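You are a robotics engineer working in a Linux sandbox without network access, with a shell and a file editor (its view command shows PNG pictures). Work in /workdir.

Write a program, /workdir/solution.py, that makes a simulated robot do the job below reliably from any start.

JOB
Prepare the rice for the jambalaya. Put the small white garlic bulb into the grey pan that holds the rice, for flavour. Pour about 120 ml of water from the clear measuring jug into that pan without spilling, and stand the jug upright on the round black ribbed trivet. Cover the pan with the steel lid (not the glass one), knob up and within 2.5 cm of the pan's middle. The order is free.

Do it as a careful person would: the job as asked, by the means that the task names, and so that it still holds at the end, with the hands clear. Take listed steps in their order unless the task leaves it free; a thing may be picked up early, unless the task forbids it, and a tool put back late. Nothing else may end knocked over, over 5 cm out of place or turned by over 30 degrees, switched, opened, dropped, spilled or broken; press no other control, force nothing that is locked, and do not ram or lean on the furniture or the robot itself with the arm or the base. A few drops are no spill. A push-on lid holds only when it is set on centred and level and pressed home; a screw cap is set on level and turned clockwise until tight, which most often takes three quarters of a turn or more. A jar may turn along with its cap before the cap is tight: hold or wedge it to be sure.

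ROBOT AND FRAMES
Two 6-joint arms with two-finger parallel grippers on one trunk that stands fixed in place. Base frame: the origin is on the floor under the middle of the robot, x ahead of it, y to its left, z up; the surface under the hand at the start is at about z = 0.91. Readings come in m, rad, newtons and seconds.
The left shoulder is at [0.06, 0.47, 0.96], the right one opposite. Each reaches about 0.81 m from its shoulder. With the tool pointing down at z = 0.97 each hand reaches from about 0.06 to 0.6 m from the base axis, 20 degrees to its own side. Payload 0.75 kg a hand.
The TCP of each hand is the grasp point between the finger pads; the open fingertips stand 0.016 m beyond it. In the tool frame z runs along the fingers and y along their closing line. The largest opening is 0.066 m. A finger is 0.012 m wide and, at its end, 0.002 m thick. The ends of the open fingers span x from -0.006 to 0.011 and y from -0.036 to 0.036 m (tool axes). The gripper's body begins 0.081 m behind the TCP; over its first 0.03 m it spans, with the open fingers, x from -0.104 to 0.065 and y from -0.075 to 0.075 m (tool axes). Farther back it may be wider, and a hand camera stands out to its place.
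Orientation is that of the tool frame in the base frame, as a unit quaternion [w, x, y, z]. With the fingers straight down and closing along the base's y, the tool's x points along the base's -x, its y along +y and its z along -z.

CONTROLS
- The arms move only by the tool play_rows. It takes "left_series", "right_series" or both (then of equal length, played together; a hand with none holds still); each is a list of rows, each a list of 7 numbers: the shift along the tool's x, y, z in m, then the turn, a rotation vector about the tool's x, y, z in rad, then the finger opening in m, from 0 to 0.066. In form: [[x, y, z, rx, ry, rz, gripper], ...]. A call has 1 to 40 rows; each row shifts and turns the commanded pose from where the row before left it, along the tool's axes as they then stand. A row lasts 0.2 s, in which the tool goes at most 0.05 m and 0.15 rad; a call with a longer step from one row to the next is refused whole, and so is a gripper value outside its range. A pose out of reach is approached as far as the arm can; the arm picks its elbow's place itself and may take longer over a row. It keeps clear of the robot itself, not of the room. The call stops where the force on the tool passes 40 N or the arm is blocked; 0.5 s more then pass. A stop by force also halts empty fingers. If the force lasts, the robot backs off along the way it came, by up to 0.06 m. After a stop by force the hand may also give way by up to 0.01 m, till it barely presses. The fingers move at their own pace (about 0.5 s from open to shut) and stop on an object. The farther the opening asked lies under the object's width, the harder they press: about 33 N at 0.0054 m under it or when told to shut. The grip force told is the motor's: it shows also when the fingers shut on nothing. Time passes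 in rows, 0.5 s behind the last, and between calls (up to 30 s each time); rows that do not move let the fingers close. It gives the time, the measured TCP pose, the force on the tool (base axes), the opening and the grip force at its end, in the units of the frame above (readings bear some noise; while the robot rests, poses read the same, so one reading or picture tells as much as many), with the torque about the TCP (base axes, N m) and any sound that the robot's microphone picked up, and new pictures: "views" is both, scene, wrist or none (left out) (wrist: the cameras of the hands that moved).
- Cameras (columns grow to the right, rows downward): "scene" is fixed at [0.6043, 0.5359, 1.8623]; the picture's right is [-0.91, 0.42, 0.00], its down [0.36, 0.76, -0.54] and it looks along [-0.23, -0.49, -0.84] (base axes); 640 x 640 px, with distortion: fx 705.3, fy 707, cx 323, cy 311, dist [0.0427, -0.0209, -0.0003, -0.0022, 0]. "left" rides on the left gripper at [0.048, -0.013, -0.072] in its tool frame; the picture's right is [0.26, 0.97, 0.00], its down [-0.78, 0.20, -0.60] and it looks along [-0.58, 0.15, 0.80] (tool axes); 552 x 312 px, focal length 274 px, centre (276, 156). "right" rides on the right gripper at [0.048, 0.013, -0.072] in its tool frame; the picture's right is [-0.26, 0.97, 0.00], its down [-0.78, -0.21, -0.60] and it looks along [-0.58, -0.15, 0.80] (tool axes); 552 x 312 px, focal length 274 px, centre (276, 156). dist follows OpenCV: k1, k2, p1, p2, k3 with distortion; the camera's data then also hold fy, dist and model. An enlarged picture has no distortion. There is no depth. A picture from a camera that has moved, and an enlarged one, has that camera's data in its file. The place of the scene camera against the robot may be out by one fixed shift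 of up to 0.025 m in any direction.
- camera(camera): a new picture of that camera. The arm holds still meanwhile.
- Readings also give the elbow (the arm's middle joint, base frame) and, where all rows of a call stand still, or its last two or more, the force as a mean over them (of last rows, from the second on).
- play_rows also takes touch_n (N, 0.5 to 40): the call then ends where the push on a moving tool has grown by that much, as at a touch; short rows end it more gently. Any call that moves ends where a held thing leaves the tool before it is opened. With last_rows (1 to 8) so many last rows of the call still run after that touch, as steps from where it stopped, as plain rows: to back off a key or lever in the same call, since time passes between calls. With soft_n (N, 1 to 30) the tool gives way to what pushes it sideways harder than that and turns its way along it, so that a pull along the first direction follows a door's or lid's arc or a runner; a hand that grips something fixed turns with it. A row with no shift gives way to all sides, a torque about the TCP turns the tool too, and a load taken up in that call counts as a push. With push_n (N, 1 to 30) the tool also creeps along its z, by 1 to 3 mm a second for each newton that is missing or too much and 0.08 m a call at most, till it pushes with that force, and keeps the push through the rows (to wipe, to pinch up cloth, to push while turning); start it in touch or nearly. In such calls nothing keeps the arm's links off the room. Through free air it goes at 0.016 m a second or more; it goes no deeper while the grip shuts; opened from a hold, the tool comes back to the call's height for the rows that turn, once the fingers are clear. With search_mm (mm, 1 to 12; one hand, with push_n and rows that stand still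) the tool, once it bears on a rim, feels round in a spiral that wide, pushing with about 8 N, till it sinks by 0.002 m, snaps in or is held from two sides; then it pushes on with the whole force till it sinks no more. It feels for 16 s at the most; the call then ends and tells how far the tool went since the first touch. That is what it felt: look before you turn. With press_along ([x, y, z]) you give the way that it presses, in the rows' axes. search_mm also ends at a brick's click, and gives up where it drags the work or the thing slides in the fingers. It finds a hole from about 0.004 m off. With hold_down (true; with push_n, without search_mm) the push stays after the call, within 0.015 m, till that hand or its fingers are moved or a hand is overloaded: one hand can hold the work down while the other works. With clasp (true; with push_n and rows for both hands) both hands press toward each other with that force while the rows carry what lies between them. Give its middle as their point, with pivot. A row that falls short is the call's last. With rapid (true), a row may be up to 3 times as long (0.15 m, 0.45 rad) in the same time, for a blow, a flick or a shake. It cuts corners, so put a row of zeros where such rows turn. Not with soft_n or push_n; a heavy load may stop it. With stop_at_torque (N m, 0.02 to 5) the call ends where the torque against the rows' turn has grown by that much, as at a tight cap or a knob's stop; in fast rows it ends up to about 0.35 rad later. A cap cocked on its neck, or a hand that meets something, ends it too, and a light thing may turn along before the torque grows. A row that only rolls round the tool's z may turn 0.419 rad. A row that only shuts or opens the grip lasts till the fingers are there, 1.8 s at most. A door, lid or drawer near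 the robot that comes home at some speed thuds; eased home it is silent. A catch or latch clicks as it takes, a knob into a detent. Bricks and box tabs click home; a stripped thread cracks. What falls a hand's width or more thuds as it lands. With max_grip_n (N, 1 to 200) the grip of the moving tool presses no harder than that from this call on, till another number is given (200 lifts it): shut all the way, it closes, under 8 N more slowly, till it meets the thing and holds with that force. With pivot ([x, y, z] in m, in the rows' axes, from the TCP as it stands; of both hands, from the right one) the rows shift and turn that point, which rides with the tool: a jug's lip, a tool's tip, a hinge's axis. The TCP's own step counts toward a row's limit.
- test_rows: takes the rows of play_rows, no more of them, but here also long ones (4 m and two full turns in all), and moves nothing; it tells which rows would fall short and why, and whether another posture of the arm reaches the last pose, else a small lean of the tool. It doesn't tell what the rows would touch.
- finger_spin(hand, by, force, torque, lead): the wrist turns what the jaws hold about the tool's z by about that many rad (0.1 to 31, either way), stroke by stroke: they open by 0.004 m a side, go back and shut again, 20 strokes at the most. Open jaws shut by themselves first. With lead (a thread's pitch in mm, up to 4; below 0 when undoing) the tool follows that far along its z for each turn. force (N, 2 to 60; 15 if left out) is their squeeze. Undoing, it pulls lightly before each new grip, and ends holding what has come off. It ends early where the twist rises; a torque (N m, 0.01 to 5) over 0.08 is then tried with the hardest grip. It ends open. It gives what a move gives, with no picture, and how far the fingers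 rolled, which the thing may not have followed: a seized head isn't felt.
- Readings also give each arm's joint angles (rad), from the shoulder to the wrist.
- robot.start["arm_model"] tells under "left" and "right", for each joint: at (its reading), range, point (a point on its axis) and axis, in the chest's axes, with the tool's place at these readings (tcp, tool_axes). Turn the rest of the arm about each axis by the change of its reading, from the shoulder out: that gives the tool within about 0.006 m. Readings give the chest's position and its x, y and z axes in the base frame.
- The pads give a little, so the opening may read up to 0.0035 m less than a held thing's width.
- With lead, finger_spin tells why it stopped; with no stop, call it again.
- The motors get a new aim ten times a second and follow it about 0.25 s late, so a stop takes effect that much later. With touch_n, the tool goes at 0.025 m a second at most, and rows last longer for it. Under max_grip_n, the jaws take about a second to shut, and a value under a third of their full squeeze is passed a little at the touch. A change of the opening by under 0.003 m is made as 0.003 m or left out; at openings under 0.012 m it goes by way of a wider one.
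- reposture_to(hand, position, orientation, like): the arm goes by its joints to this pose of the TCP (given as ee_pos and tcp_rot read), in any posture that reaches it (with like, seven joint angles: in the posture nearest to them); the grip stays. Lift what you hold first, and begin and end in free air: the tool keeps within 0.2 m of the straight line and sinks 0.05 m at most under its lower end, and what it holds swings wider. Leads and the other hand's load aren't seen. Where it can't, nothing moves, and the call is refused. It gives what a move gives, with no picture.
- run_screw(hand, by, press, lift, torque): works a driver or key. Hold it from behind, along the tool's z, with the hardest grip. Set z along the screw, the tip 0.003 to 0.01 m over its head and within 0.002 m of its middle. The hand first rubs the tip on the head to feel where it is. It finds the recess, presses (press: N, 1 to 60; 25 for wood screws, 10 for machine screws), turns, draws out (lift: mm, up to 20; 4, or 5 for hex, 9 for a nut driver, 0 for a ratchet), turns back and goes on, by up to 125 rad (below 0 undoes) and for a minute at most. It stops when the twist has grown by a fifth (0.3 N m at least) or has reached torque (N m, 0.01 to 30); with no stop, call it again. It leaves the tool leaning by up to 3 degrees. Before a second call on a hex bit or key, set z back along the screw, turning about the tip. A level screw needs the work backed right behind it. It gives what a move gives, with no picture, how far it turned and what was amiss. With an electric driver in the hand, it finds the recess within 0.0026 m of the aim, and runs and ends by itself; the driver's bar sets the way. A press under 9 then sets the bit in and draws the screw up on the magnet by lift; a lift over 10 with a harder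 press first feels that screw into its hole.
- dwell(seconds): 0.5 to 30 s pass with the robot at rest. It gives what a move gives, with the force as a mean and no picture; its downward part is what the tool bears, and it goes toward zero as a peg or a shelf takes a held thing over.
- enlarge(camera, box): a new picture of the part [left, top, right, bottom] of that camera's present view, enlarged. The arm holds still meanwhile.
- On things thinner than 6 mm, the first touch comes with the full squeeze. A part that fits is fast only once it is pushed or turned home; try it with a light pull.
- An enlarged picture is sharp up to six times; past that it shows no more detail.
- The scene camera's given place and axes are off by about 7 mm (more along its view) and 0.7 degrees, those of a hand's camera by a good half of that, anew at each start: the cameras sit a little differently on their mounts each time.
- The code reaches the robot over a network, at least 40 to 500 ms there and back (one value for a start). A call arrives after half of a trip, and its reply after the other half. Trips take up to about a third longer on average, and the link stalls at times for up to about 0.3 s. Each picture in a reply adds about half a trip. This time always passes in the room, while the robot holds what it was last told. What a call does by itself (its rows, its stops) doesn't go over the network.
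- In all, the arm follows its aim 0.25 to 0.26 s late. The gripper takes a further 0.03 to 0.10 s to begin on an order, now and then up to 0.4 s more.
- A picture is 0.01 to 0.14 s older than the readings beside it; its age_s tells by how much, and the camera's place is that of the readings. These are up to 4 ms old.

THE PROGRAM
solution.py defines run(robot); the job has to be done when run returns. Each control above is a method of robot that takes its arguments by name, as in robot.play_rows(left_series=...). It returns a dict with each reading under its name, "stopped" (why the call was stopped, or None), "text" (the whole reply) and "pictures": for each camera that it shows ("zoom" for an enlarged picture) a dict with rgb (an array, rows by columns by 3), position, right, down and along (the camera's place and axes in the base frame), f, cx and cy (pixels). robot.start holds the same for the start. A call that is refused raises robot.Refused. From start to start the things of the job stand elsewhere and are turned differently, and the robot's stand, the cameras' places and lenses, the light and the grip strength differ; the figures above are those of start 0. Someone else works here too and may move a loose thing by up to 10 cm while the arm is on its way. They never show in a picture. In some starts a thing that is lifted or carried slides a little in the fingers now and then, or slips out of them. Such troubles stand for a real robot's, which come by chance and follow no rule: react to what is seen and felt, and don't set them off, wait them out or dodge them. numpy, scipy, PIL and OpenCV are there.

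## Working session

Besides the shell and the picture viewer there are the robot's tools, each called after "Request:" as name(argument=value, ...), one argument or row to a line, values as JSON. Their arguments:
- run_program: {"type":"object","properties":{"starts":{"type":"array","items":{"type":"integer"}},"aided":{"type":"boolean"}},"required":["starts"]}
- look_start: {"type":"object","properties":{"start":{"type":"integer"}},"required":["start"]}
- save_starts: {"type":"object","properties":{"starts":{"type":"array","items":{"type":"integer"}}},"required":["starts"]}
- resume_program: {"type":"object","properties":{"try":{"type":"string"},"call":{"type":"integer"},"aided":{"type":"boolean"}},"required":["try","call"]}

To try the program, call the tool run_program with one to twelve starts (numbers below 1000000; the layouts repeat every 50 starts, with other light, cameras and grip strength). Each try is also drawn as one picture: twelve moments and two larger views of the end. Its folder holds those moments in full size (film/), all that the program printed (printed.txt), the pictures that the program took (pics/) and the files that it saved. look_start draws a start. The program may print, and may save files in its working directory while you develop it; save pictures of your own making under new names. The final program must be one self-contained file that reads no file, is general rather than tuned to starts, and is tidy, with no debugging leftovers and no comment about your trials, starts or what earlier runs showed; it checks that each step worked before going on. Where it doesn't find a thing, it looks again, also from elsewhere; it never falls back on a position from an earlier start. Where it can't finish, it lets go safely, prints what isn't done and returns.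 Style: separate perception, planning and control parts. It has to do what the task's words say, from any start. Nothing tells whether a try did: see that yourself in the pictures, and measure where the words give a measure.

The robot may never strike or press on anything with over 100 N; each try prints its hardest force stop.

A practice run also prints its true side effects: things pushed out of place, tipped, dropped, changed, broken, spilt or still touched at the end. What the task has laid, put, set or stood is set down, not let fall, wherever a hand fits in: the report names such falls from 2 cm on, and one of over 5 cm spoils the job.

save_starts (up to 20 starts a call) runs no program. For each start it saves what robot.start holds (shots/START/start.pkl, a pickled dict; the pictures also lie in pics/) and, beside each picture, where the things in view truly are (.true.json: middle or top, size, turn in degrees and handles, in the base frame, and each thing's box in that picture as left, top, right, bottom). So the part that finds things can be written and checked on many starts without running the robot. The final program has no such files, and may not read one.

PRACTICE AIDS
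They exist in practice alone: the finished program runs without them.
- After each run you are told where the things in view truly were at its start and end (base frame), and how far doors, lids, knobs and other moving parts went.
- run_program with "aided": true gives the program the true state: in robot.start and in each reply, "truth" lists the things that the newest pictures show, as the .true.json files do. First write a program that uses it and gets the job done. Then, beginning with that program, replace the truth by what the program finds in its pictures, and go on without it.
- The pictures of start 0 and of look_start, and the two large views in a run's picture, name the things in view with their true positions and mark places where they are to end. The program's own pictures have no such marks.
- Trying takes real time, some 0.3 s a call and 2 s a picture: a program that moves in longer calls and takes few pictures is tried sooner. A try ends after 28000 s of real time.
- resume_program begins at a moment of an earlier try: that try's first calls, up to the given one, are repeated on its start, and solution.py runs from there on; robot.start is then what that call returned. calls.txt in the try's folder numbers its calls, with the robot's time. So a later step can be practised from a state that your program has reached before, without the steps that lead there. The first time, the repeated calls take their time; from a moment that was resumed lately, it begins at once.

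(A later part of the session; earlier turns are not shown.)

```bash
cd /workdir; cat src/p7_job.py
```

```text
# ======================================================================================
# The job
# ======================================================================================

ATTEMPTS, MOST_ROUNDS = 5, 9
MOST_MISSING = 20  # of the water, when the jug's scale is read at the end
HIGHEST_FALL = 0.048  # of the garlic, where the hand does not fit into the pan
GRASP_PLANS = {GARLIC: Planner.garlic_grasp, LID: Planner.lid_grasp, JUG: Planner.jug_grasp}


class Job:
    def __init__(self, robot):
        self.robot, self.world = robot, World()
        self.left, self.right = self.arms = Arm(robot, "left"), Arm(robot, "right")
        self.scene = SceneCamera(robot, self.world, self.arms)
        self.world_shift = np.zeros(3)  # of the world against the robot's own frame
        self.twist_over_pan = np.eye(3)
        self.taken_from, self.waiting_pose, self.dosing = {}, {}, None

    def planner(self, arm):
        return Planner(arm.side, arm.offset, arm.twist, self.world, self.scene.eye)

    @staticmethod
    def route_of(plan, purpose):
        if plan.cost == np.inf:
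            raise Setback(f"there is no clear way to {purpose}")
        return plan.route[1:]

    # ---- getting about

    def travel(self, arm, goal):
        arm.move(self.planner(arm).travel(arm.tool, goal).route[1:], BRISK)

    def carry(self, arm, goal):
        plan = self.planner(arm).carry(arm.tool, goal, arm.load)
        arm.go(self.route_of(plan, f"carry the {arm.load.shape.name}"), STEADY, 0.006)

    def stand_by(self, arm):
        """Take an empty hand to the side, and a full one back over the place of its load."""
        goal = self.waiting_pose[arm.side] if arm.load else parking_pose(arm.side)
        if arm.tool.gap_to(goal)[0] > 0.07:
            (self.carry if arm.load else self.travel)(arm, goal)

    def look_down_at(self, arm, point):
        self.travel(arm, self.planner(arm).viewpoint(point, arm.mount))

    # ---- looking

    def search_with_hands(self, shape):
        for x, y in [(0.42, 0.15), (0.42, -0.2), (0.42, 0.38), (0.42, -0.4), (0.62, 0.2), (0.62, -0.25)]:
            arm = self.left if y > 0 else self.right
            if arm.load:
                continue
            self.look_down_at(arm, np.array([x, y, COUNTER]))
            view = arm.view()
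            self.stand_by(arm)
            found = self.world.candidates(view, JUG_BODY if shape is JUG else shape, 0.025, 0.04)
            sighting = found[0] if found and found[0].merit > 0.62 else None
            if sighting and shape is JUG:
                sighting = with_heading(view, sighting.pose)
            if sighting:
                self.world.poses[shape] = Pose(sighting.pose.at * [1, 1, 0] + UP * COUNTER, yawed(sighting.pose.yaw))
                self.scene.confirm(shape, self.world[shape])
                return True
        return False

    def find(self, shape):
        """Bring a thing's place up to date: by a close look, a wide one, or from the hands."""
        if shape in self.world.poses and self.scene.confirm(shape, self.world[shape], 0.4):
            return
        for arm in self.arms:
            self.stand_by(arm)
        if not (self.scene.find(shape) or self.search_with_hands(shape)):
            raise Setback(f"the {shape.name} is nowhere to be seen")

    def still_there(self, shape):
        if self.scene.drift(shape) > 0.008:
            raise Setback(f"the {shape.name} is not where it was")

    def calibrate(self, arm, angle):
        """See all standing things from the hand, and take any difference for an error of the arm."""
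        sighting = register(arm.view(), self.world.poses, arm.tool.at, angle)
        if sighting and level_distance(sighting.pose(arm.tool.at), arm.tool.at) < 0.035:
            arm.correct_to(sighting.pose.inverse() @ arm.tool)

    def home_in(self, arm, shape, across):
        """See one thing from the hand, and take the difference for an error of the arm; tells if it was seen."""
        known, view = self.world[shape], arm.view()
        self.world.hide_others(view, shape, known)
        tilt, least = (0.002, SURELY_GARLIC) if shape is GARLIC else (0.065, 0.4)
        sighting = locate(view, shape, known, across, min(across, 0.025), tilt, least)
        if sighting:
            arm.correct_to(known @ sighting.pose.inverse() @ arm.tool)
        else:
            self.still_there(shape)
        return bool(sighting)

    def measure_load(self, arm):
        """Correct the arm and the hold by how the scene camera sees the held thing; gives the pose seen."""
        _, sighting = self.scene.sight_held(arm.load.shape, arm.held)
        if sighting:
            arm.correct_by_load(sighting.pose)
        return sighting and sighting.pose

    # ---- picking up

    def aim(self, arm, shape, across):
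        """Correct the arm near a thing. The clear jug shows too little of itself there to the hand's camera."""
        if shape is JUG:
            self.still_there(shape)
            arm.correct_to(self.scene.sight_tool(arm) or arm.tool)
        else:
            self.home_in(arm, shape, across)

    def approach(self, arm, shape):
        """Look at a thing from above, choose a grasp and go to its start; gives the grip and the way in."""
        self.find(shape)
        arm.offset, arm.opening = self.world_shift, FULLY_OPEN
        arm.twist = self.twist_over_pan if arm is self.left else np.eye(3)
        self.look_down_at(arm, self.world[shape](UP * shape.height / 2))
        if shape is not GARLIC:
            self.calibrate(arm, rad(8))
        elif not (self.home_in(arm, shape, 0.045) or self.home_in(arm, shape, 0.07)):
            self.world.rule_out_garlic()
            raise Setback("what looked like the garlic is something else")
        plan = GRASP_PLANS[shape](self.planner(arm), arm.tool)
        *way, standoff, near, grasp = self.route_of(plan, f"the {shape.name}")
        arm.go([*way, standoff], BRISK, 0.005)
        self.aim(arm, shape, 0.035 if shape is LID else 0.022)
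        return plan.grip, standoff, near, grasp

    def close_in(self, arm, grip, near, grasp):
        shape = grip.shape
        arm.opening = min(grip.opening + 0.012, FULLY_OPEN)
        arm.go([near], STEADY, 0.003)
        self.aim(arm, shape, 0.014)
        arm.settle(near, 0.005)
        arm.go([near.towards(grasp, 0.42)], GENTLE, 0.003)
        arm.opening = grip.opening
        arm.go([grasp], GENTLE, 0.003)
        if shape is JUG:
            self.still_there(shape)
        else:
            self.home_in(arm, shape, 0.014)
            arm.settle(grasp, 0.004)
        arm.grip(Load.taken(grip, self.world[shape], arm.tool))

    def try_hold(self, arm):
        """Lift the load a little and see that it holds. The grip on the knob narrows when that slides."""
        shape = arm.load.shape
        _, free, self.waiting_pose[arm.side] = self.planner(arm).lift(arm.tool, arm.load)
        if shape is JUG:
            arm.leads.bear_jug()
        arm.move([free.towards(self.waiting_pose[arm.side], 0.2)], GENTLE)
        if shape is LID and arm.grip_width - arm.width > 0.0015:
            raise Setback(f"the {shape.name} slides in the fingers")
        seen = shape is JUG and self.measure_load(arm)
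        if seen and seen.at[2] < COUNTER + 0.01:
            raise Setback(f"the {arm.forget_load().shape.name} did not come up with the hand")

    def pick(self, arm, shape):
        grip, standoff, near, grasp = self.approach(arm, shape)
        try:
            self.close_in(arm, grip, near, grasp)
            self.try_hold(arm)
        except Setback:
            if arm.load:
                arm.lower(grasp)
                arm.release()
            arm.set_fingers(grip.opening)
            arm.move([near, standoff], STEADY)
            raise
        self.taken_from[shape] = self.world.poses.pop(shape).at

    def take_jug(self):
        """Take the jug by its handle. If the planner has it taken by the rim, that is to turn it first."""
        arm = self.right
        for _ in range(3):
            if not arm.load:
                self.pick(arm, JUG)
            if arm.load.grip is BY_HANDLE:
                return
            planner = self.planner(arm)
            route = self.route_of(planner.restand(arm.tool, arm.load, planner.handy_stands(self.taken_from[JUG])),
                                  "turn the jug")
            self.put_down(arm, route, (route[-1] @ arm.load.in_tool).at - UP * HOVER)
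        raise Setback("the jug's handle is out of reach")

    # ---- setting down

    def hold_at(self, arm, pose_for):
        """Bring the held thing, as the scene camera sees it, to the pose that goes with its present heading."""
        for _ in range(3):
            self.measure_load(arm)
            goal = pose_for(arm.held.yaw)
            distance, angle = arm.held.gap_to(goal)
            if distance > 0.004 or angle > rad(1.5):
                arm.go([arm.load.tool_for(goal)], GENTLE, 0.003)
            if distance < 0.015 and angle < rad(4):
                break
        return goal

    def set_down(self, arm, seat, support=None):
        plan = self.planner(arm).set_down(arm.tool, arm.load, seat)
        self.put_down(arm, self.route_of(plan, f"the place for the {arm.load.shape.name}"), seat, support)

    def put_down(self, arm, route, seat, support=None):
        """Follow a route that ends over a seat, lower the load onto it and take the hand away."""
        shape = arm.load.shape
        arm.go(route, STEADY, 0.006)
        seated = self.hold_at(arm, lambda heading: Pose(seat + UP * HOVER, yawed(heading))).shifted(-UP * HOVER)
        hover = arm.tool
        try:
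            if support:
                self.still_there(support)
            arm.lower(arm.load.tool_for(seated))
            if support:
                self.still_there(support)
        except Setback:
            arm.move([hover], GENTLE)
            raise
        arm.release()
        self.world.poses[shape] = seated
        arm.move([arm.tool.advanced(-0.06)], (0.05, 0.2))
        self.stand_by(arm)

    def check_seated(self, shape, seat, tolerance):
        pose = self.scene.confirm(shape, self.world[shape], 0.4)
        if not pose:
            raise Setback(f"the {shape.name} is not where it was set down")
        if level_distance(self.world[shape].at, seat) > tolerance or pose.tilt > rad(8):
            raise Setback(f"the {shape.name} does not sit well")

    def go_over_pan(self, arm):
        """Take the garlic over the pan, by way of a look at the rim; gives that pose and the lowest one under it."""
        self.find(PAN)
        arm.offset, arm.twist = self.world_shift, self.twist_over_pan
        *way, entry, bottom = self.route_of(self.planner(arm).into_pan(arm.tool, arm.load), "the pan")
        peek = self.planner(arm).peek_at_pan(entry, arm.mount)
        if peek:
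            arm.go([*way, peek], (0.12, 0.6), 0.012)
            self.calibrate(arm, rad(6))
            *way, entry, bottom = self.route_of(self.planner(arm).into_pan(arm.tool, arm.load), "the pan")
        arm.go([*way, entry], STEADY, 0.006)
        self.still_there(PAN)
        return entry, bottom

    def lay_in_pan(self, arm, entry, bottom):
        """Let the garlic go on the pan's floor, or as close over it as the rim lets the hand get."""
        with arm.leaning_freely():
            try:
                arm.go([entry.towards(bottom, 0.3)], STEADY, 0.004)
                self.still_there(PAN)
                arm.sink(bottom, 0.012)
                self.still_there(PAN)
                if arm.tool.at[2] - arm.load.held_at[2] - COUNTER - PAN_FLOOR > HIGHEST_FALL:
                    raise Setback("the hand does not get deep enough into the pan")
                arm.release()
            finally:
                arm.move([entry.shifted(UP * 0.015)], (0.05, 0.3))

    # ---- pouring

    def water_in_hand(self):
        """The water in the held jug. While that is hard to make out, the jug is shown in other places.

        The hold is corrected only if the jug has turned in the fingers, so that the rounds of pouring compare well.
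        """
        arm, readings = self.right, []
        for place in (None, self.planner(arm).raised(arm.tool, 0.035), self.waiting_pose[arm.side]):
            if place:
                self.carry(arm, place)
            view, sighting = self.scene.sight_held(JUG, arm.held)
            if sighting:
                readings.append((sighting.snugness, water_in(view, sighting.pose)))
                if sighting.snugness > CLEARLY_SEEN:
                    if (arm.held.inverse() @ sighting.pose).tilt > rad(2.2):
                        arm.correct_by_load(sighting.pose)
                    break
        if not readings:
            raise Setback("the jug in the hand cannot be made out")
        return max(readings)[1]

    def tip(self, heading, tilt):
        """Tip the jug over the pan, hold it till the stream has died down, and right it. Gives the deepest tool pose."""
        arm, planner = self.right, self.planner(self.right)
        sweep = planner.tipping(arm.load, heading, tilt)

        def nod(to, speed, rest=1):
            arm.move([planner.nodded(arm.tool, arm.load, heading, to)], (0.05, speed), rest)

        try:
            arm.go(sweep[1:], (0.07, rad(13)), 0.008)
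            self.still_there(PAN)
            nod(tilt - rad(1.5), rad(4))
            nod(tilt, rad(3), rest=12)
            deepest = arm.tool
            nod(tilt - LAST_NOD, rad(12))
            return deepest
        finally:
            if arm.load:
                way_back = [pose for pose in sweep[:0:-1] if (pose @ arm.load.in_tool).tilt < arm.held.tilt - rad(3)]
                arm.move(way_back + sweep[:1], (0.07, rad(14)), rest=4)

    def pour(self):
        """Pour in rounds; the water's level shows what each has given, and so how far to tip the jug next.

        A jug that has turned in the fingers is taken to have had the lesser tilt, so as not to pour too much.
        """
        arm = self.right
        self.find(PAN)
        arm.go(self.route_of(self.planner(arm).pour(arm.tool, arm.load), "the side of the pan"), STEADY, 0.006)
        upright = self.hold_at(arm, lambda heading: pouring_pose(self.world[PAN], heading, 0.0))
        volume = self.water_in_hand()
        self.dosing = self.dosing or Dosing(volume)
        self.dosing.volume = volume
        while not self.dosing.enough:
            if self.dosing.rounds >= MOST_ROUNDS:
                raise Trouble("too little water came out of the jug")
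            if arm.held.gap_to(upright)[0] > 0.025:
                self.carry(arm, arm.load.tool_for(upright))
            hold, deepest = arm.load.in_tool, self.tip(upright.yaw, self.dosing.next_tilt())
            volume = self.water_in_hand()
            self.dosing.note(volume, min((deepest @ hold).tilt, (deepest @ arm.load.in_tool).tilt))

    # ---- the steps

    def survey(self):
        """Find everything, then learn from a look into the pan how the world lies against the robot."""
        for arm in self.arms:
            self.stand_by(arm)
        for shape in (PAN, LID, TRIVET, JUG, GARLIC):
            self.find(shape)
        self.world.note_jars(self.scene.view_of(self.scene.picture), 0.027)
        self.world.note_jars(self.right.view(), 0.04)
        self.look_down_at(self.left, self.world[PAN](UP * PAN_HEIGHT / 2))
        self.home_in(self.left, PAN, 0.075)
        self.calibrate(self.left, rad(6))
        self.still_there(PAN)
        self.world_shift, self.twist_over_pan = self.left.offset, self.left.twist

    def garlic_in_pan(self):
        """Look into the pan; the part of its floor that the rim hides counts if the counter is bare."""
        self.look_down_at(self.left, self.world[PAN](UP * PAN_HEIGHT / 2))
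        self.calibrate(self.left, rad(6))
        inside = garlic_shows_in(self.left.view(), self.world[PAN])
        self.stand_by(self.left)
        self.find(PAN)
        return inside or not self.scene.find(GARLIC)

    def add_garlic(self):
        arm = self.left
        if not arm.load:
            if GARLIC in self.taken_from and GARLIC not in self.world.poses and self.garlic_in_pan():
                return
            self.pick(arm, GARLIC)
        self.lay_in_pan(arm, *self.go_over_pan(arm))
        if not self.garlic_in_pan():
            raise Setback("the garlic is not in the pan")

    def add_water(self):
        """Pour, stand the jug on the trivet, and read its scale once more as it stands."""
        self.take_jug()
        if not (self.dosing and self.dosing.enough):
            self.pour()
        self.find(TRIVET)
        self.set_down(self.right, self.world.jug_seat, TRIVET)
        self.world.water = self.dosing.volume
        self.check_seated(JUG, self.world.jug_seat, 0.035)
        print(f"Water poured into the pan: {self.dosing.at_first - self.world.water:.0f} ml")
        if self.world.water - self.dosing.volume + self.dosing.missing > MOST_MISSING:
            self.dosing.start_over(self.world.water)
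            raise Setback("too little water is in the pan")

    def cover_pan(self):
        if not self.left.load:
            self.pick(self.left, LID)
        self.find(PAN)
        self.set_down(self.left, self.world.lid_seat, PAN)
        self.check_seated(LID, self.world.lid_seat, 0.015)

    def attempt(self, step):
        for _ in range(ATTEMPTS - 1):
            try:
                return step()
            except Setback as setback:
                print(f"Trying again, because {setback}.")
        return step()

    def wind_up(self):
        """Put back whatever is still held, and take the hands away."""
        for arm in self.arms:
            try:
                if arm.load:
                    self.set_down(arm, self.taken_from[arm.load.shape])
                self.stand_by(arm)
            except (Trouble, self.robot.Refused) as trouble:
                print(f"The {arm.side} arm stays where it is, because {trouble}.")


def run(robot):
    job = Job(robot)
    steps = [("find the things", job.survey), ("put the garlic into the pan", job.add_garlic),
             ("pour the water and stand the jug on the trivet", job.add_water), ("cover the pan", job.cover_pan)]
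    for number, (_, step) in enumerate(steps):
        try:
            job.attempt(step)
        except (Trouble, robot.Refused) as trouble:
            print(f"Stopping, because {trouble}. Not done: " + ", ".join(name for name, _ in steps[number:]) + ".")
            job.wind_up()
            return
    print("Done.")
```

```bash
cd /workdir; ls runs | tail -20; cat dev/wrap.py; cat dev/garlic.py; cat dev/gfall.py; cat dev/plan.py
```

```text
021_start103
021_start120
021_start122
021_start123
021_start124
021_start125
021_start128
021_start129
021_start131
021_start132
021_start133
021_start134
022_start112
022_start122
022_start126
022_start127
022_start129
022_start132
022_start133
022_start144


# ---------------- development wrapper
import pickle, time, traceback
np.set_printoptions(precision=4, suppress=True, linewidth=200)
_TN={'pan':'rice pan','steel lid':'steel lid','trivet':'trivet','garlic':'garlic bulb','jug':'measuring jug'}
class _Rec:
    def __init__(s,robot): s.robot=robot; s.start=robot.start; s.Refused=robot.Refused; s.n=0; s.calls=[]; s.fits=[]; s.T={}; s.t=0; s.note(robot.start); s.f=open('log.txt','w')
    def note(s,r):
        seen=set()
        for t in r.get('truth',[]):
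            if 'centre' in t and t['name'] not in seen: s.T[t['name']]=t; seen.add(t['name'])
        s.t=r.get('time_s',s.t)
    def log(s,*a): print(f'[{s.n} {s.t:.0f}s]',*a,file=s.f,flush=True)
    def __getattr__(s,name):
        def f(**kw):
            t0=time.time(); r=getattr(s.robot,name)(**kw); s.n+=1; s.note(r); s.calls.append((s.n,name,kw,dict(r),time.time()-t0))
            extra=[l for l in r['text'].split('\n') if not l.startswith(('left_','right_','time_s','chest','left joints','right joints','stops so far','taken')) and 'of its own' not in l]
            if extra: s.log(name,extra)
            return r
        return f
def _true(name):
    t=_R.T.get(_TN[name])
    if t is None: return None
    c=np.array(t['centre'],float); c[2]=t['foot_top_z'][0]; a=rad(t['yaw'])
    if name=='jug': c=c-0.013*level_direction(a)
    return Pose(c,yawed(a)),t['tilt']
_mm=lambda v:np.round(np.asarray(v)*1000).astype(int).tolist()
def _note(view,shape,guess,s,least,who,t0,args=None):
    _R.fits.append(dict(n=_R.n,who=who,shape=[k for k in('JUG','JUG_BODY','PAN','LID','TRIVET','GARLIC') if globals()[k] is shape][0],cam=(view.camera.at,view.camera.axes),usable=view.usable>0,guess=(guess.at,guess.axes),args=args,pose=s and (s.pose.at,s.pose.axes),merit=s and s.merit,truth=_R.T.get(_TN[shape.name])))
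    if s is None: _R.log(who,shape.name,'NONE'); return None
    tr=_true(shape.name); h=UP*shape.height/2
    _R.log(who,shape.name,f'sup {s.support:.2f}/{s.snugness:.2f}/{s.shown:.2f}{"" if s.beats(least) else " REJECTED"} shift',_mm(s.pose(h)-guess(h)),'turn',np.degrees(rotvec_of(s.pose.axes@guess.axes.T)).round(1),f'tilt {np.degrees(s.pose.tilt):.1f}',(f'true {_mm(s.pose.at-tr[0].at)} t{tr[1]}'+(f' y{np.degrees(wrapped(s.pose.yaw-tr[0].yaw)):.0f}' if shape is JUG else '')) if tr and who!='home_in' else '')
_locate=locate
def locate(view,shape,guess,across,vertical,tilt,least=0.45,swing=np.pi):
    who=traceback.extract_stack(limit=2)[0].name
    if who=='locate': return _locate(view,shape,guess,across,vertical,tilt,least)
    t0=time.time(); s=_locate(view,shape,guess,across,vertical,tilt,least,swing)
    _note(view,shape,guess,s or _locate(view,shape,guess,across,vertical,tilt,-1.0,swing),least if s else 2,who,t0,(across,vertical,tilt,least,swing))
    return s
_refine=refine
def refine(view,shape,pose,*a,**k):
    s=_refine(view,shape,pose,*a,**k)
    if traceback.extract_stack(limit=2)[0].name=='drift': _note(view,shape,pose,s,shape.least_support,'drift',0)
    return s
_register=register
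def register(view,things,tcp,angle):
    s=_register(view,things,tcp,angle)
    _R.fits.append(dict(n=_R.n,who='register',shape=None,cam=(view.camera.at,view.camera.axes),usable=view.usable>0,things={k:(things[globals()[k]].at,things[globals()[k]].axes) for k in('JUG','PAN','LID','TRIVET','GARLIC') if globals()[k] in things},tcp=tcp,angle=angle,pose=s and (s.pose.at,s.pose.axes),merit=s and s.merit))
    _R.log('register',s and f'sup {s.support:.2f}/{s.shown:.2f} tcp {_mm(s.pose.inverse()(tcp)-tcp)} turn {np.degrees(rotvec_of(s.pose.axes.T)).round(1)}')
    return s
_sf=sight_fingers
def sight_fingers(view,tool,opening,across):
    P=_sf(view,tool,opening,across)
    _R.fits.append(dict(n=_R.n,who='fingers',shape=None,cam=(view.camera.at,view.camera.axes),usable=view.usable>0,guess=(tool.at,tool.axes),opening=opening,pose=P and (P.at,P.axes),merit=None))
    _R.log('fingers',P and f'in tool {_mm(tool.inverse()(P.at))} turn {np.degrees(rotvec_of(tool.axes.T@P.axes)).round(1)}'); return P
_gs=garlic_shows_in
def garlic_shows_in(view,pan):
    r=_gs(view,pan); _R.log('garlic shows',r); return r
_wi=water_in
def water_in(view,jug,**k):
    r=_wi(view,jug,**k)
    if 'step' not in k: _R.log('water %.1f keeps at %.2f'%(r,np.degrees(tilt_keeping(r))))
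    return r
def _traced(cls,name,after):
    f=getattr(cls,name)
    def g(self,*a,**k):
        try: r=f(self,*a,**k)
        except Exception as e: _R.log(name,'raised',repr(e)); raise
        _R.log(name,after(self,a,r)); return r
    setattr(cls,name,g)
_traced(Arm,'settle',lambda s,a,r:f'{s.side} left {_mm(a[0].at-s.tool.at)} {np.degrees(s.tool.gap_to(a[0])[1]):.1f}deg q2 {_mm(s.leads.edges[:,1])} offset {_mm(s.offset)} twist {np.degrees(rotvec_of(s.twist)).round(1)}')
_traced(Arm,'grip',lambda s,a,r:f'{a[0].shape.name} rim={a[0].grip is BY_RIM} width {s.width} truth {_R.T.get(_TN[a[0].shape.name],{}).get("centre")}')
_traced(Arm,'sink',lambda s,a,r:f'left {_mm(a[0].at-s.tool.at)} truth {_R.T.get(_TN[s.load.shape.name],{}).get("centre")}')
_traced(Arm,'release',lambda s,a,r:f'width {s.width} tool {s.tool.at}')
_traced(Job,'tip',lambda s,a,r:f'aimed {np.degrees(a[1]):.2f} reached {np.degrees((r@s.right.load.in_tool).tilt):.2f}')
_ro=Job.route_of
def _route_of(plan,purpose):
    g=plan.route[-1] if plan.route else None
    _R.log('plan',purpose,f'{plan.cost:.2f}',g and f'{g.at} heading {np.degrees(wrapped(bearing(g.axes[:,1])-np.pi/2)):.0f} lean {np.degrees(np.arccos(-g.axes[2,2])):.0f}'); return _ro(plan,purpose)
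Job.route_of=staticmethod(_route_of)
_print=print
def print(*a,**k):
    _print(*a,**k)
    if 'file' not in k: _R.log('PRINT',*a)
_run=run
def run(robot):
    global _R
    _R=_Rec(robot)
    try: (_MAIN if '_MAIN' in globals() else _run)(_R)
    except Exception: print(traceback.format_exc())
    finally: pickle.dump((_R.start,_R.calls,_R.fits),open('calls.pkl','wb'))
def _MAIN(robot):
    job=Job(robot); job.attempt(job.survey); job.attempt(job.add_garlic); print('garlic done')
exec(open('/workdir/dev/lib.py').read())
import re,os
for d in sorted(glob.glob('/workdir/runs/0*_start*')):
    run=os.path.basename(d)
    if not any(run.startswith(a) for a in sys.argv[1:]): continue
    L=open(d+'/log.txt').read()
    pl=re.findall(r'\[(\d+) \d+s\] plan the pan ([\d.]+) \[\s*(\S+)\s+(\S+)\s+(\S+?)\s*\] heading (\S+) lean (\d+)',L)
    if not pl: continue
    st,cs,_=calls(run)
    n0=int(pl[-1][0]); rel=[int(a) for a in re.findall(r'\[(\d+) \d+s\] release',L) if int(a)>n0]
    nx=[int(a) for a in re.findall(r'\[(\d+) \d+s\] garlic shows',L) if int(a)>n0]
    if not rel or not nx or rel[0]>nx[0]: print(run,'no release'); continue
    r=[c for c in cs if c[0]<=rel[0]-2 and 'left_tcp_rot' in c[3]][-1][3]; r2=[c for c in cs if c[0]==nx[0]][0][3]
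    T=truths(r);T2=truths(r2); P0=truths(st).get('rice pan'); tool=tool_of(r,'left')
    P=np.array((T.get('rice pan') or T2['rice pan'])['centre']); h=unit((P-shoulder_of('left'))*[1,1,0]); s=np.cross(UP,h)
    g=np.array(T['garlic bulb']['centre']) if 'garlic bulb' in T else np.full(3,np.nan); z2=T2.get('garlic bulb',{}).get('centre',[0,0,np.nan])[2]
    P0=np.array(truths([c for c in cs if c[0]==n0][0][3]).get('rice pan',{'centre':P})['centre'])
    off=re.findall(r'\[(\d+) \d+s\] drift pan .* true \[(-?\d+), (-?\d+)',L); off=np.array([int(off[0][1]),int(off[0][2]),0])/1000
    plan=np.array(pl[-1][2:5],float)-off
    reg=re.findall(r'\[%d \d+s\] register (.*)'%n0,L)
    print(f"{run:13s} d {level_distance(P,shoulder_of('left')):.3f} roll {'180' if tool.axes[:,0]@h>0 else '  0'} lean {pl[-1][6]:>2} planz {plan[2]:.3f} readz {tool.at[2]:.3f} gz {g[2]:.3f} rest {z2:.3f} fall {1000*(g[2]-z2):3.0f} plan(out,side) {1000*(plan-P0)@h:3.0f} {1000*(plan-P0)@s:3.0f} g {1000*(g-P)@h:3.0f} {1000*(g-P)@s:3.0f} panmove {1000*(P-P0)@h:3.0f} {1000*(P-P0)@s:3.0f} stops {L.count('play_rows [')} reg {reg[0][:32] if reg else ''}")
exec(open('/workdir/dev/lib.py').read())
N={'rice pan':PAN,'steel lid':LID,'trivet':TRIVET,'garlic bulb':GARLIC,'measuring jug':JUG}
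def world_of(T):
    w=World(); w.water=320
    for n,sh in N.items(): w.poses[sh]=true_pose(T,n)
    for n,t in T.items():
        if n not in N and n!='lid': w.clutter.append(Cylinder(*t['centre'][:2],t['size'][0]/2,t['foot_top_z'][1]-COUNTER))
    return w
deg=lambda a:int(round(np.degrees(a)))
def hl(p): return f'h{deg(bearing(p.axes[:,1])-np.pi/2)} l{deg(np.arccos(-p.axes[2,2]))}'
if __name__=='__main__' and len(sys.argv)>2:
  for s in range(int(sys.argv[2]),int(sys.argv[3])):
    d,T=shot(s); w=world_of(T); eye=np.array(d['pictures']['scene']['position']); o=f'{s}:'; t0=time.time()
    L=Planner('left',np.zeros(3),np.eye(3),w,eye); R=Planner('right',np.zeros(3),np.eye(3),w,eye)
    if 'g' in sys.argv[1]:
        p=L.garlic_grasp(parking_pose('left')); o+=f' G {p.cost:.1f}'
        if p.route:
            g=p.route[-1]; ld=Load.taken(AROUND_GARLIC,w[GARLIC],g); q=L.into_pan(g,ld); o+=f' {hl(g)} in {q.cost:.1f}'
            if q.route: b=q.route[-1]; o+=f' {hl(b)} fall {((b@ld.in_tool)(UP*GARLIC_WAIST)[2]-0.917-0.019)*1000:.0f} off {level_distance(b.at,w[PAN].at)*1000:.0f} d {level_distance(w[PAN].at,L.shoulder):.3f} q {joints_of("left",[b])[0].round(2)} peek {L.peek_at_pan(q.route[-2],mount_of(d,"left")) is not None}'
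    if 'l' in sys.argv[1]:
        p=L.lid_grasp(parking_pose('left')); o+=f' L {p.cost:.1f}'
        if p.route: o+=' '+hl(p.route[-1])
    if 'j' in sys.argv[1]:
        p=R.jug_grasp(parking_pose('right')); o+=f' J yaw {deg(w[JUG].yaw)} {p.cost:.1f}'
        if p.grip is BY_HANDLE:
            g=p.route[-1]; ld=Load.taken(BY_HANDLE,w[JUG],g); q=R.pour(g,ld); u=R.set_down(q.route[-1],ld,w.jug_seat)
            o+=f' {hl(g)} pour {deg((q.route[-1]@ld.in_tool).yaw)} {q.cost:.1f} triv {u.cost:.1f}'
        if p.grip is BY_RIM:
            g=p.route[-1]; ld=Load.taken(BY_RIM,w[JUG],g); q=R.restand(g.shifted(UP*0.04),ld,R.handy_stands(w[JUG].at)); j=(q.route[-1]@ld.in_tool).shifted(-UP*HOVER)
            o+=f' RIM {hl(g)} to {((j.at-w[JUG].at)*1000).round()} {deg(j.yaw)} {q.cost:.1f}'; w.poses[JUG]=j; p=R.jug_grasp(parking_pose('right')); o+=f' then {p.cost:.1f} {p.grip is BY_HANDLE}'
    print(o,f'{time.time()-t0:.1f}s',flush=True)
```

```bash
cd /workdir; cat src/p4_world.py
```

```text
CLEARLY_SEEN = 0.55  # a fit that is this snug is good enough to read the jug's scale by
SURELY_GARLIC = 0.58  # other light patches look so much like the garlic that it takes this much support


class World:
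    """Where the things stand. A thing that is in a hand has no entry."""

    def __init__(self):
        self.poses, self.clutter, self.decoys = {}, [], []
        self.water = None  # in the jug, when it last stood and was clearly seen

    def __getitem__(self, shape):
        return self.poses[shape]

    @property
    def lid_seat(self):
        return self[PAN].at + UP * (PAN_HEIGHT - LID_EDGE)

    @property
    def jug_seat(self):
        return self[TRIVET].at + UP * TRIVET_HEIGHT

    def obstacles(self, besides=None):
        """Cylinders with their tops measured from the counter."""
        return self.clutter + [
            Cylinder(*pose([part.x, part.y, 0])[:2], part.radius, part.top + pose.at[2] - COUNTER, hollow=part.hollow)
            for shape, pose in self.poses.items() if shape is not besides for part in shape.bulk]

    def has_room_for(self, shape, place):
        return all(level_distance(pose.at, place) > other.radius + shape.radius - 0.025
                   for other, pose in self.poses.items() if other is not shape)

    def rule_out_garlic(self):
        """Forget the garlic's place, and keep in mind that what the scene camera shows there is something else."""
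        self.decoys.append(self.poses.pop(GARLIC).at)

    def is_decoy(self, shape, place):
        return shape is GARLIC and any(level_distance(decoy, place) < 0.025 for decoy in self.decoys)

    def note_jars(self, view, radius):
        for place in spice_jars(view):
            known = any(level_distance(place, [jar.x, jar.y]) < 0.05 for jar in self.clutter)
            if not known and all(level_distance(place, pose.at) > shape.radius + 0.03 for shape, pose in self.poses.items()):
                self.clutter.append(Cylinder(place[0], place[1], radius, 0.106))

    def hide_others(self, view, shape, guess):
        """Ignore the pan where it stands in front of a thing on the counter, and the lid where it covers the pan."""
        if PAN in self.poses and guess.at[2] < COUNTER + 0.03 and level_distance(self[PAN].at, guess.at) > PAN_FLANGE:
            if shape is not PAN and level_distance(self[PAN].at, view.camera.at) < level_distance(guess.at, view.camera.at):
                view.hide(self[PAN](PAN.hull))
        if shape is PAN and LID in self.poses and self[LID].at[2] > COUNTER + PAN_HEIGHT / 2:
            view.hide(self[LID](LID.hull))

    def candidates(self, view, shape, vertical, tilt):
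        """Sightings of a thing anywhere on the free counter, the likeliest first."""
        for other in (PAN, LID, TRIVET):
            if other in self.poses and other is not shape:
                view.hide(self[other](other.hull))
        tiles = [Pose(np.array([x, y, COUNTER]), np.eye(3))
                 for x in (0.35, 0.55, 0.75) for y in (-0.5, -0.3, -0.1, 0.1, 0.3, 0.5)]
        poses = [pose for pose in likely_poses(view, shape, tiles, 0.1, vertical, 60)
                 if self.has_room_for(shape, pose.at) and shape.plausible(view, pose)]
        sightings = [refine(view, shape, pose, tilt) for pose in poses[:8]]
        return sorted((each for each in sightings if each.merit > 0.35), key=lambda each: -each.merit)


class SceneCamera:
    """Finds and measures things with the fixed camera. Its frame, once levelled, is the world's."""

    def __init__(self, robot, world, arms):
        self.robot, self.world, self.arms = robot, world, arms
        self.picture = robot.start["pictures"]["scene"]
        self.correction = None

    @property
    def eye(self):
        reported = np.array(self.picture["position"])
        return self.correction(reported) if self.correction else reported

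    def view_of(self, picture, depth=np.inf):
        """A picture without those parts of the arms that are nearer than a depth."""
        camera = View.reported_camera(picture)
        view = View(picture, self.correction @ camera if self.correction else camera)
        for arm in self.arms:
            for block in arm.blocks():
                if np.linalg.norm(block - self.eye, axis=1).min() < depth:
                    view.hide(block)
        return view

    def overview(self):
        self.picture = self.robot.camera(camera="scene")["pictures"]["scene"]
        return self.view_of(self.picture)

    def close_up(self, point, radius, depth=np.inf):
        whole = self.view_of(self.picture)
        half = int(np.clip(radius * whole.pixels_per_metre(point), 54, min(whole.width, whole.height) // 2))
        column, row = np.clip(whole.project(point), half, [whole.width - half, whole.height - half]).astype(int).tolist()
        box = [column - half, row - half, column + half, row + half]
        return self.view_of(self.robot.enlarge(camera="scene", box=box)["pictures"]["zoom"], depth)

    def look_at(self, shape, guess):
        middle = guess(UP * shape.height / 2)
        if shape is JUG:
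            view = self.close_up(middle, 0.145, np.linalg.norm(guess(UP * JUG_HEIGHT) - self.eye))
        else:
            view = self.close_up(middle, shape.radius + 0.03)
        self.world.hide_others(view, shape, guess)
        for arm in self.arms:
            if arm.load and arm.load.shape not in (shape, JUG):
                view.hide(arm.held(arm.load.shape.hull))
        return view

    def sight_held(self, shape, expected):
        """A view of a thing in a hand, and its sighting; it may have slid or turned in the fingers."""
        view, sightings = self.look_at(shape, expected), []
        for across, vertical, tilt, least, swing in [(0.022, 0.018, 0.045, 0.45, 0.25), (0.045, 0.045, 0.1, 0.45, 0.4),
                                                     (0.05, 0.045, 0.21, 0.55, 0.4)]:
            sightings.append(locate(view, shape, expected, across, vertical, tilt, least, swing))
            if sightings[-1] and sightings[-1].snugness > CLEARLY_SEEN:
                break
        return view, best_of(filter(None, sightings), 0.45)

    def sight_tool(self, arm):
        """The pose of an empty hand as its fingertips show it, or None."""
        view = self.close_up(arm.tool.at, 0.14, depth=0)
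        for block in arm.blocks()[:-4]:
            view.hide(block)
        return sight_fingers(view, arm.tool, arm.width, 0.028)

    def drift(self, shape):
        """How far a thing has moved from its known place: infinite if it is gone, and 0 if it is out of sight."""
        known = self.world[shape]
        view = self.look_at(shape, known)
        sighting = refine(view, shape, known, 0.015, 0.02 if shape is JUG else 1e-4, [0.008] * 3)
        if sighting.shown < 0.2:
            return 0.0
        if not sighting.beats(shape.least_support) or (shape is GARLIC and not shape.plausible(view, sighting.pose)):
            return np.inf
        return level_distance(self.on_level(sighting.pose, known.at[2]).at, known.at)

    def confirm(self, shape, guess, least=0.5):
        """Take a close look at a thing that stands at about this place and at this height.

        If it is there, enter it in the world and give its pose as seen.
        """
        view = self.look_at(shape, guess)
        sighting = locate(view, shape, guess, 0.028, 0.012, 0.02, least)
        if not (sighting and shape.plausible(view, sighting.pose)):
            return None
        pose, height = (sighting.pose, guess.at[2]) if self.correction else (self.level_by(sighting.pose), COUNTER)
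        if self.world.is_decoy(shape, self.on_level(pose, height).at):
            return None
        self.world.poses[shape] = self.on_level(pose, height)
        if shape is JUG and sighting.snugness > CLEARLY_SEEN:
            self.world.water = water_in(view, pose)
        return pose

    def level_by(self, standing):
        """Correct the camera's pose so that a thing stands upright on the counter."""
        rotation = righting(standing.axes)
        foot = standing.at * [1, 1, 0] + UP * COUNTER
        self.correction = Pose(foot - rotation @ standing.at, rotation)
        return self.correction @ standing

    def on_level(self, pose, height):
        """A pose stood upright, and slid along the line of sight to a height."""
        ray = pose.at - self.eye
        return Pose(pose.at + ray * (height - pose.at[2]) / ray[2], yawed(pose.yaw))

    def find(self, shape):
        """Look for a thing where it last was, then all over the picture, then all over it enlarged."""
        last, least = self.world.poses.pop(shape, None), SURELY_GARLIC if shape is GARLIC else 0.5
        if last and self.confirm(shape, last, least):
            return True
        spots = [np.array([x, y, COUNTER]) for y in (0.15, -0.15, 0.45, -0.45) for x in (0.4, 0.7)]
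        if last:
            spots.sort(key=lambda spot: level_distance(spot, last.at))
        for spot in [None] + spots:
            view = self.overview() if spot is None else self.close_up(spot, 0.27)
            sought, vertical = JUG_BODY if shape is JUG else shape, 0.008 if self.correction else 0.03
            for candidate in self.world.candidates(view, sought, vertical, 0.012)[:3 if spot is None else 1]:
                height = COUNTER if self.correction else candidate.pose.at[2]
                if self.confirm(shape, self.on_level(candidate.pose, height), least):
                    return True
        return False
```

```bash
cd /workdir; cat runs/022_start122/log.txt | cut -c1-200; python3 dev/gfall.py 022; cat dev/lib.py
```

```text
[4 5s] confirm pan sup 0.95/0.83/1.00 shift [-2, -3, 5] turn [ 0.  -0.3  0. ] tilt 0.3 true [24, 0, 4] t0
[6 5s] confirm steel lid sup 0.84/0.80/1.00 shift [-1, -1, 2] turn [-0.  -0.1  0. ] tilt 0.1 true [25, -5, 2] t0
[8 5s] confirm trivet sup 0.77/0.74/1.00 shift [0, 0, 1] turn [ 0.1 -0.3  0. ] tilt 0.3 true [23, -1, 1] t0
[10 5s] confirm jug sup 0.83/0.74/1.00 shift [2, 0, -5] turn [   0.2   -0.2 -177.3] tilt 0.2 true [26, 2, -5] t0 y-0
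[10 5s] water 341.2 keeps at 58.64
[12 5s] confirm garlic sup 0.82/0.61/1.00 shift [-5, -15, 15] turn [ 0.2 -0.  -0. ] tilt 0.3 true [21, -15, 15] t0
[16 29s] home_in pan sup 0.77/0.68/1.00 shift [-24, -7, 6] turn [-0.7  0.1  0. ] tilt 0.7 
[17 29s] register sup 0.76/0.56 tcp [3, 0, 3] turn [ 0.6  0.7 -0.5]
[18 29s] drift pan sup 0.95/0.83/1.00 shift [0, 0, 0] turn [-0. -0. -0.] tilt 0.0 true [24, -1, 0] t0
[19 29s] confirm garlic sup 0.81/0.61/1.00 shift [-4, -14, 15] turn [ 0.2 -0.  -0. ] tilt 0.3 true [21, -15, 15] t0
[21 39s] home_in garlic sup 0.77/0.61/1.00 shift [-4, 4, 3] turn [-0. -0. -0.] tilt 0.0 
[21 39s] plan the garlic 0.10 [0.3784 0.2254 0.9354] heading -40 lean 10
[22 42s] settle left left [-2, -1, -4] 1.4deg q2 [-21, -6] offset [31, 0, -5] twist [-0.4  1.3  0.6]
[23 42s] home_in garlic sup 0.81/0.66/0.71 shift [3, 1, 2] turn [-0.  0.  0.] tilt 0.0 
[25 46s] settle left left [0, 0, 0] 0.2deg q2 [-21, 4] offset [28, -1, -6] twist [-0.4  1.4  0.6]
[26 46s] home_in garlic sup 0.88/0.68/1.00 shift [-1, 0, -2] turn [-0.1 -0.   0. ] tilt 0.1 
[26 46s] settle left left [-2, 0, -1] 0.3deg q2 [-21, 4] offset [29, -1, -5] twist [-0.5  1.4  0.6]
[27 48s] settle left left [-1, 0, -2] 0.2deg q2 [-21, 5] offset [29, -1, -5] twist [-0.5  1.4  0.6]
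[28 50s] settle left left [-1, -1, -1] 0.5deg q2 [-21, 8] offset [29, -1, -5] twist [-0.5  1.4  0.6]
[29 50s] home_in garlic sup 0.90/0.68/1.00 shift [0, 0, -2] turn [-0. -0.  0.] tilt 0.0 
[29 50s] settle left left [-1, -1, -3] 0.4deg q2 [-21, 8] offset [28, -1, -3] twist [-0.5  1.4  0.6]
[30 52s] grip garlic rim=False width 0.053 truth [0.353, 0.229, 0.936]
[32 55s] confirm pan sup 0.95/0.83/1.00 shift [0, 0, 0] turn [-0. -0. -0.] tilt 0.0 true [24, -1, 0] t0
[32 55s] plan the pan 8.69 [ 0.5308 -0.0386  0.9751] heading -49 lean 32
[37 87s] settle left left [1, 1, 0] 0.1deg q2 [-50, -12] offset [27, 5, -2] twist [-0.4  1.3  0.6]
[38 87s] drift pan sup 0.95/0.82/0.80 shift [0, 0, 0] turn [ 0. -0.  0.] tilt 0.0 true [24, 0, 0] t0
[39 89s] settle left left [2, -1, 0] 0.6deg q2 [-50, -9] offset [27, 5, -2] twist [-0.4  1.3  0.6]
[40 89s] drift pan sup 0.94/0.81/0.80 shift [0, 0, 0] turn [-0.1 -0.1  0. ] tilt 0.1 true [24, -1, 0] t0
[42 95s] sink left [-1, 0, -10] truth [0.509, -0.043, 0.981]
[43 95s] drift pan sup 0.93/0.81/0.67 shift [-2, 0, 2] turn [-0.8 -0.8 -0. ] tilt 1.1 true [25, -1, 4] t1
[45 98s] release width 0.0636 tool [ 0.5341 -0.0442  0.9858]
[46 101s] play_rows ['stopped in row 11 (left hand): the force on the tool passed its limit at 40 N (the readings are from after the stop); the commanded pose is now the measured one']
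[51 117s] register sup 0.76/0.56 tcp [1, -2, 5] turn [0.5 0.6 1. ]
[52 117s] garlic shows True
[55 127s] confirm pan sup 0.95/0.83/1.00 shift [-5, 5, 0] turn [-0.1  0.   0. ] tilt 0.1 true [24, -1, 0] t0
[55 127s] PRINT garlic done
022_start112  d 0.701 roll 180 lean 45 planz 0.975 readz 0.978 gz 0.968 rest 0.942 fall  26 plan(out,side)  13  -3 g  15  -2 panmove  -2  -1 stops 0 reg sup 0.72/0.53 tcp [-5, -4, 2] tu
022_start122  d 0.688 roll   0 lean 32 planz 0.975 readz 0.987 gz 0.981 rest 0.943 fall  38 plan(out,side) -13   1 g  -6   0 panmove  -1  -2 stops 1 reg 
022_start126  d 0.682 roll 180 lean 37 planz 0.964 readz 0.967 gz 0.965 rest 0.943 fall  22 plan(out,side)   5  -1 g   9   2 panmove  -2   4 stops 0 reg sup 0.79/0.39 tcp [-3, -2, 2] tu
022_start127  d 0.707 roll 180 lean 51 planz 0.982 readz 0.974 gz 0.974 rest 0.937 fall  37 plan(out,side)  13  -2 g  19  -1 panmove   0   0 stops 0 reg sup 0.61/0.41 tcp [-2, 1, -1] tu
022_start129  d 0.631 roll   0 lean 14 planz 0.955 readz 0.961 gz 0.954 rest 0.942 fall  12 plan(out,side) -21   1 g -16  -1 panmove   0   0 stops 0 reg 
022_start132  d 0.560 roll   0 lean 17 planz 0.945 readz 0.949 gz 0.946 rest 0.943 fall   3 plan(out,side)  18  -0 g  25   7 panmove   0   0 stops 0 reg 
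022_start133  d 0.600 roll 180 lean 19 planz 0.947 readz 0.956 gz 0.948 rest 0.943 fall   5 plan(out,side) -10   3 g -15   4 panmove  -3  -1 stops 0 reg sup 0.72/0.43 tcp [3, 0, 2] turn
022_start144  d 0.685 roll 180 lean 42 planz 0.973 readz 0.967 gz 0.969 rest 0.943 fall  26 plan(out,side)  12   4 g  12   6 panmove   1  -0 stops 0 reg sup 0.80/0.43 tcp [-1, -5, 4] tu
import sys,glob,pickle,json,time
import numpy as np
np.set_printoptions(precision=4,suppress=True,linewidth=200)
for f in sorted(glob.glob('/workdir/src/p*.py')): exec(compile(open(f).read(),f,'exec'))
def shot(s):
    d=pickle.load(open(f'/workdir/shots/{s}/start.pkl','rb')); T={}
    for c in ['scene','left','right']:
        for t in json.load(open(f'/workdir/shots/{s}/pics/000_{c}.true.json'))['things']:
            if 'centre' in t: T.setdefault(t['name'],t)
            elif t['name']=='trivet': T.setdefault('trivet',dict(t,centre=t['top'][:2]+[0.919]))
    return d,T
def tool_of(r,side):
    q=r[side+'_tcp_rot']; return Pose(np.array(r[side+'_ee_pos']),Rotation.from_quat([*q[1:],q[0]]).as_matrix())
def draw(view,curves,scale=1,crop=None,col=(0,0,255),im=None,every=2):
    if im is None: im=cv2.resize(view.rgb[...,::-1].astype(np.uint8),None,fx=scale,fy=scale,interpolation=cv2.INTER_CUBIC)
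    for k,p in curves:
        for u,v in ((view.project(p)[::every]+0.5)*scale-0.5).round().astype(int):
            if 0<=u<im.shape[1] and 0<=v<im.shape[0]: im[v,u]=col; im[min(v+1,im.shape[0]-1),u]=col
    return im
def mont(ims,cols,name='a.png',scale=1):
    rows=[]
    for k in range(0,len(ims),cols):
        r=ims[k:k+cols]; H=max(i.shape[0] for i in r)
        rows.append(np.hstack([np.pad(i,((0,H-i.shape[0]),(0,0),(0,0))) for i in r]))
    W=max(r.shape[1] for r in rows)
    im=np.vstack([np.pad(r,((0,0),(0,W-r.shape[1]),(0,0))) for r in rows])
    if scale!=1: im=cv2.resize(im,None,fx=scale,fy=scale,interpolation=cv2.INTER_AREA)
    cv2.imwrite('/workdir/pics/'+name,im)
def calls(run): return pickle.load(open(f'/workdir/runs/{run}/calls.pkl','rb'))
def truths(r):
    T={}
    for t in r.get('truth',[]):
        if 'centre' in t: T.setdefault(t['name'],t)
    return T
def true_pose(T,name):
    t=T[name]; c=np.array(t['centre'],float); c[2]=t.get('foot_top_z',[0.91])[0]; a=rad(t['yaw'])
    if name=='measuring jug': c=c-0.013*level_direction(a)
    return Pose(c,yawed(a))
def flank(eye,heights,radii,kind):
    slope=np.gradient(radii,heights); rho=np.hypot(eye[0],eye[1])
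    half=np.arccos(np.clip((radii+slope*(eye[2]-heights))/rho,-1,1)); out=[]
    for s in (1,-1):
        a=bearing(eye)+s*half; p=np.column_stack([radii*np.cos(a),radii*np.sin(a),heights]); out.append((kind,p[::s]))
    return out
def mount_of(st,side):
    p=st['pictures'][side]; M=tool_of(st,side).inverse()@View.reported_camera(p); v=View(p,M); c=finger_outline(0.066)
    g=np.mgrid[-12:13:1.5,-12:13:1.5,-8:9:4].reshape(3,-1).T/1000
    f=fit_outline(v,c,Pose(g[match(v,c,2.0,g).argmax()],np.eye(3)),[0.005]*3+[0.007]*3,6)
    return f.pose.inverse()@M
def handview(r,last,side,M):
    T=tool_of(last,side); v=View(r['pictures'][side],T@M)
    for sd in(1,-1): v.hide(T(np.vstack([finger_corners(last[side+'_gripper_width'],sd,z) for z in(0.016,-0.045,-0.07)])))
    return v,T
def fitview(C,f):
    st,cs,_=C; r=[c for c in cs if c[0]==f['n']][0][3]; p=list(r['pictures'].values())[0]
    v=View(p,Pose(*f['cam'])); v.usable=f['usable'].astype(np.float32); return v
def showfit(C,f,scale=1,pose=None):
    v=fitview(C,f)
    if f['who']=='register':
        im=cv2.resize((v.rgb[...,::-1]*(0.6+0.4*v.usable[...,None])).astype(np.uint8),None,fx=scale,fy=scale,interpolation=cv2.INTER_CUBIC)
        cs=[(k,Pose(*P)(q)) for sh,P in f['things'].items() for k,q in globals()[sh].curves(v,Pose(*P))]
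        draw(v,cs,scale,im=im,col=(255,0,0),every=4); P=pose or (f['pose'] and Pose(*f['pose']))
        if P: draw(v,[(k,P(q)) for k,q in cs],scale,im=im)
        cv2.putText(im,f"{f['n']} reg {f['merit'] and round(f['merit'],2)}",(4,14),0,0.5,(0,255,0),1); return im
    if f['who']=='fingers':
        g=Pose(*f['guess']); cs=finger_silhouette(g.inverse()(v.camera.at),f['opening'])
        im=cv2.resize((v.rgb[...,::-1]*(0.6+0.4*v.usable[...,None])).astype(np.uint8),None,fx=scale,fy=scale,interpolation=cv2.INTER_CUBIC)
        draw(v,[(k,g(p)) for k,p in cs],scale,im=im,col=(255,0,0),every=3)
        if f['pose']: draw(v,[(k,Pose(*f['pose'])(p)) for k,p in cs],scale,im=im,every=1)
        cv2.putText(im,f"{f['n']} fingers",(4,14),0,0.5,(0,255,0),1); return im
    S=globals()[f['shape']]; g=Pose(*f['guess'])
    im=cv2.resize((v.rgb[...,::-1]*(0.6+0.4*v.usable[...,None])).astype(np.uint8),None,fx=scale,fy=scale,interpolation=cv2.INTER_CUBIC)
    draw(v,[(k,g(p)) for k,p in S.curves(v,g)],scale,im=im,col=(255,0,0),every=3)
    P=pose or (f['pose'] and Pose(*f['pose']))
    if P: draw(v,[(k,P(p)) for k,p in S.curves(v,P)],scale,im=im,col=(0,0,255),every=2)
    cv2.putText(im,f"{f['n']} {f['who']} {f['merit'] and round(f['merit'],2)}",(4,14),0,0.5,(0,255,0),1); return im
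```

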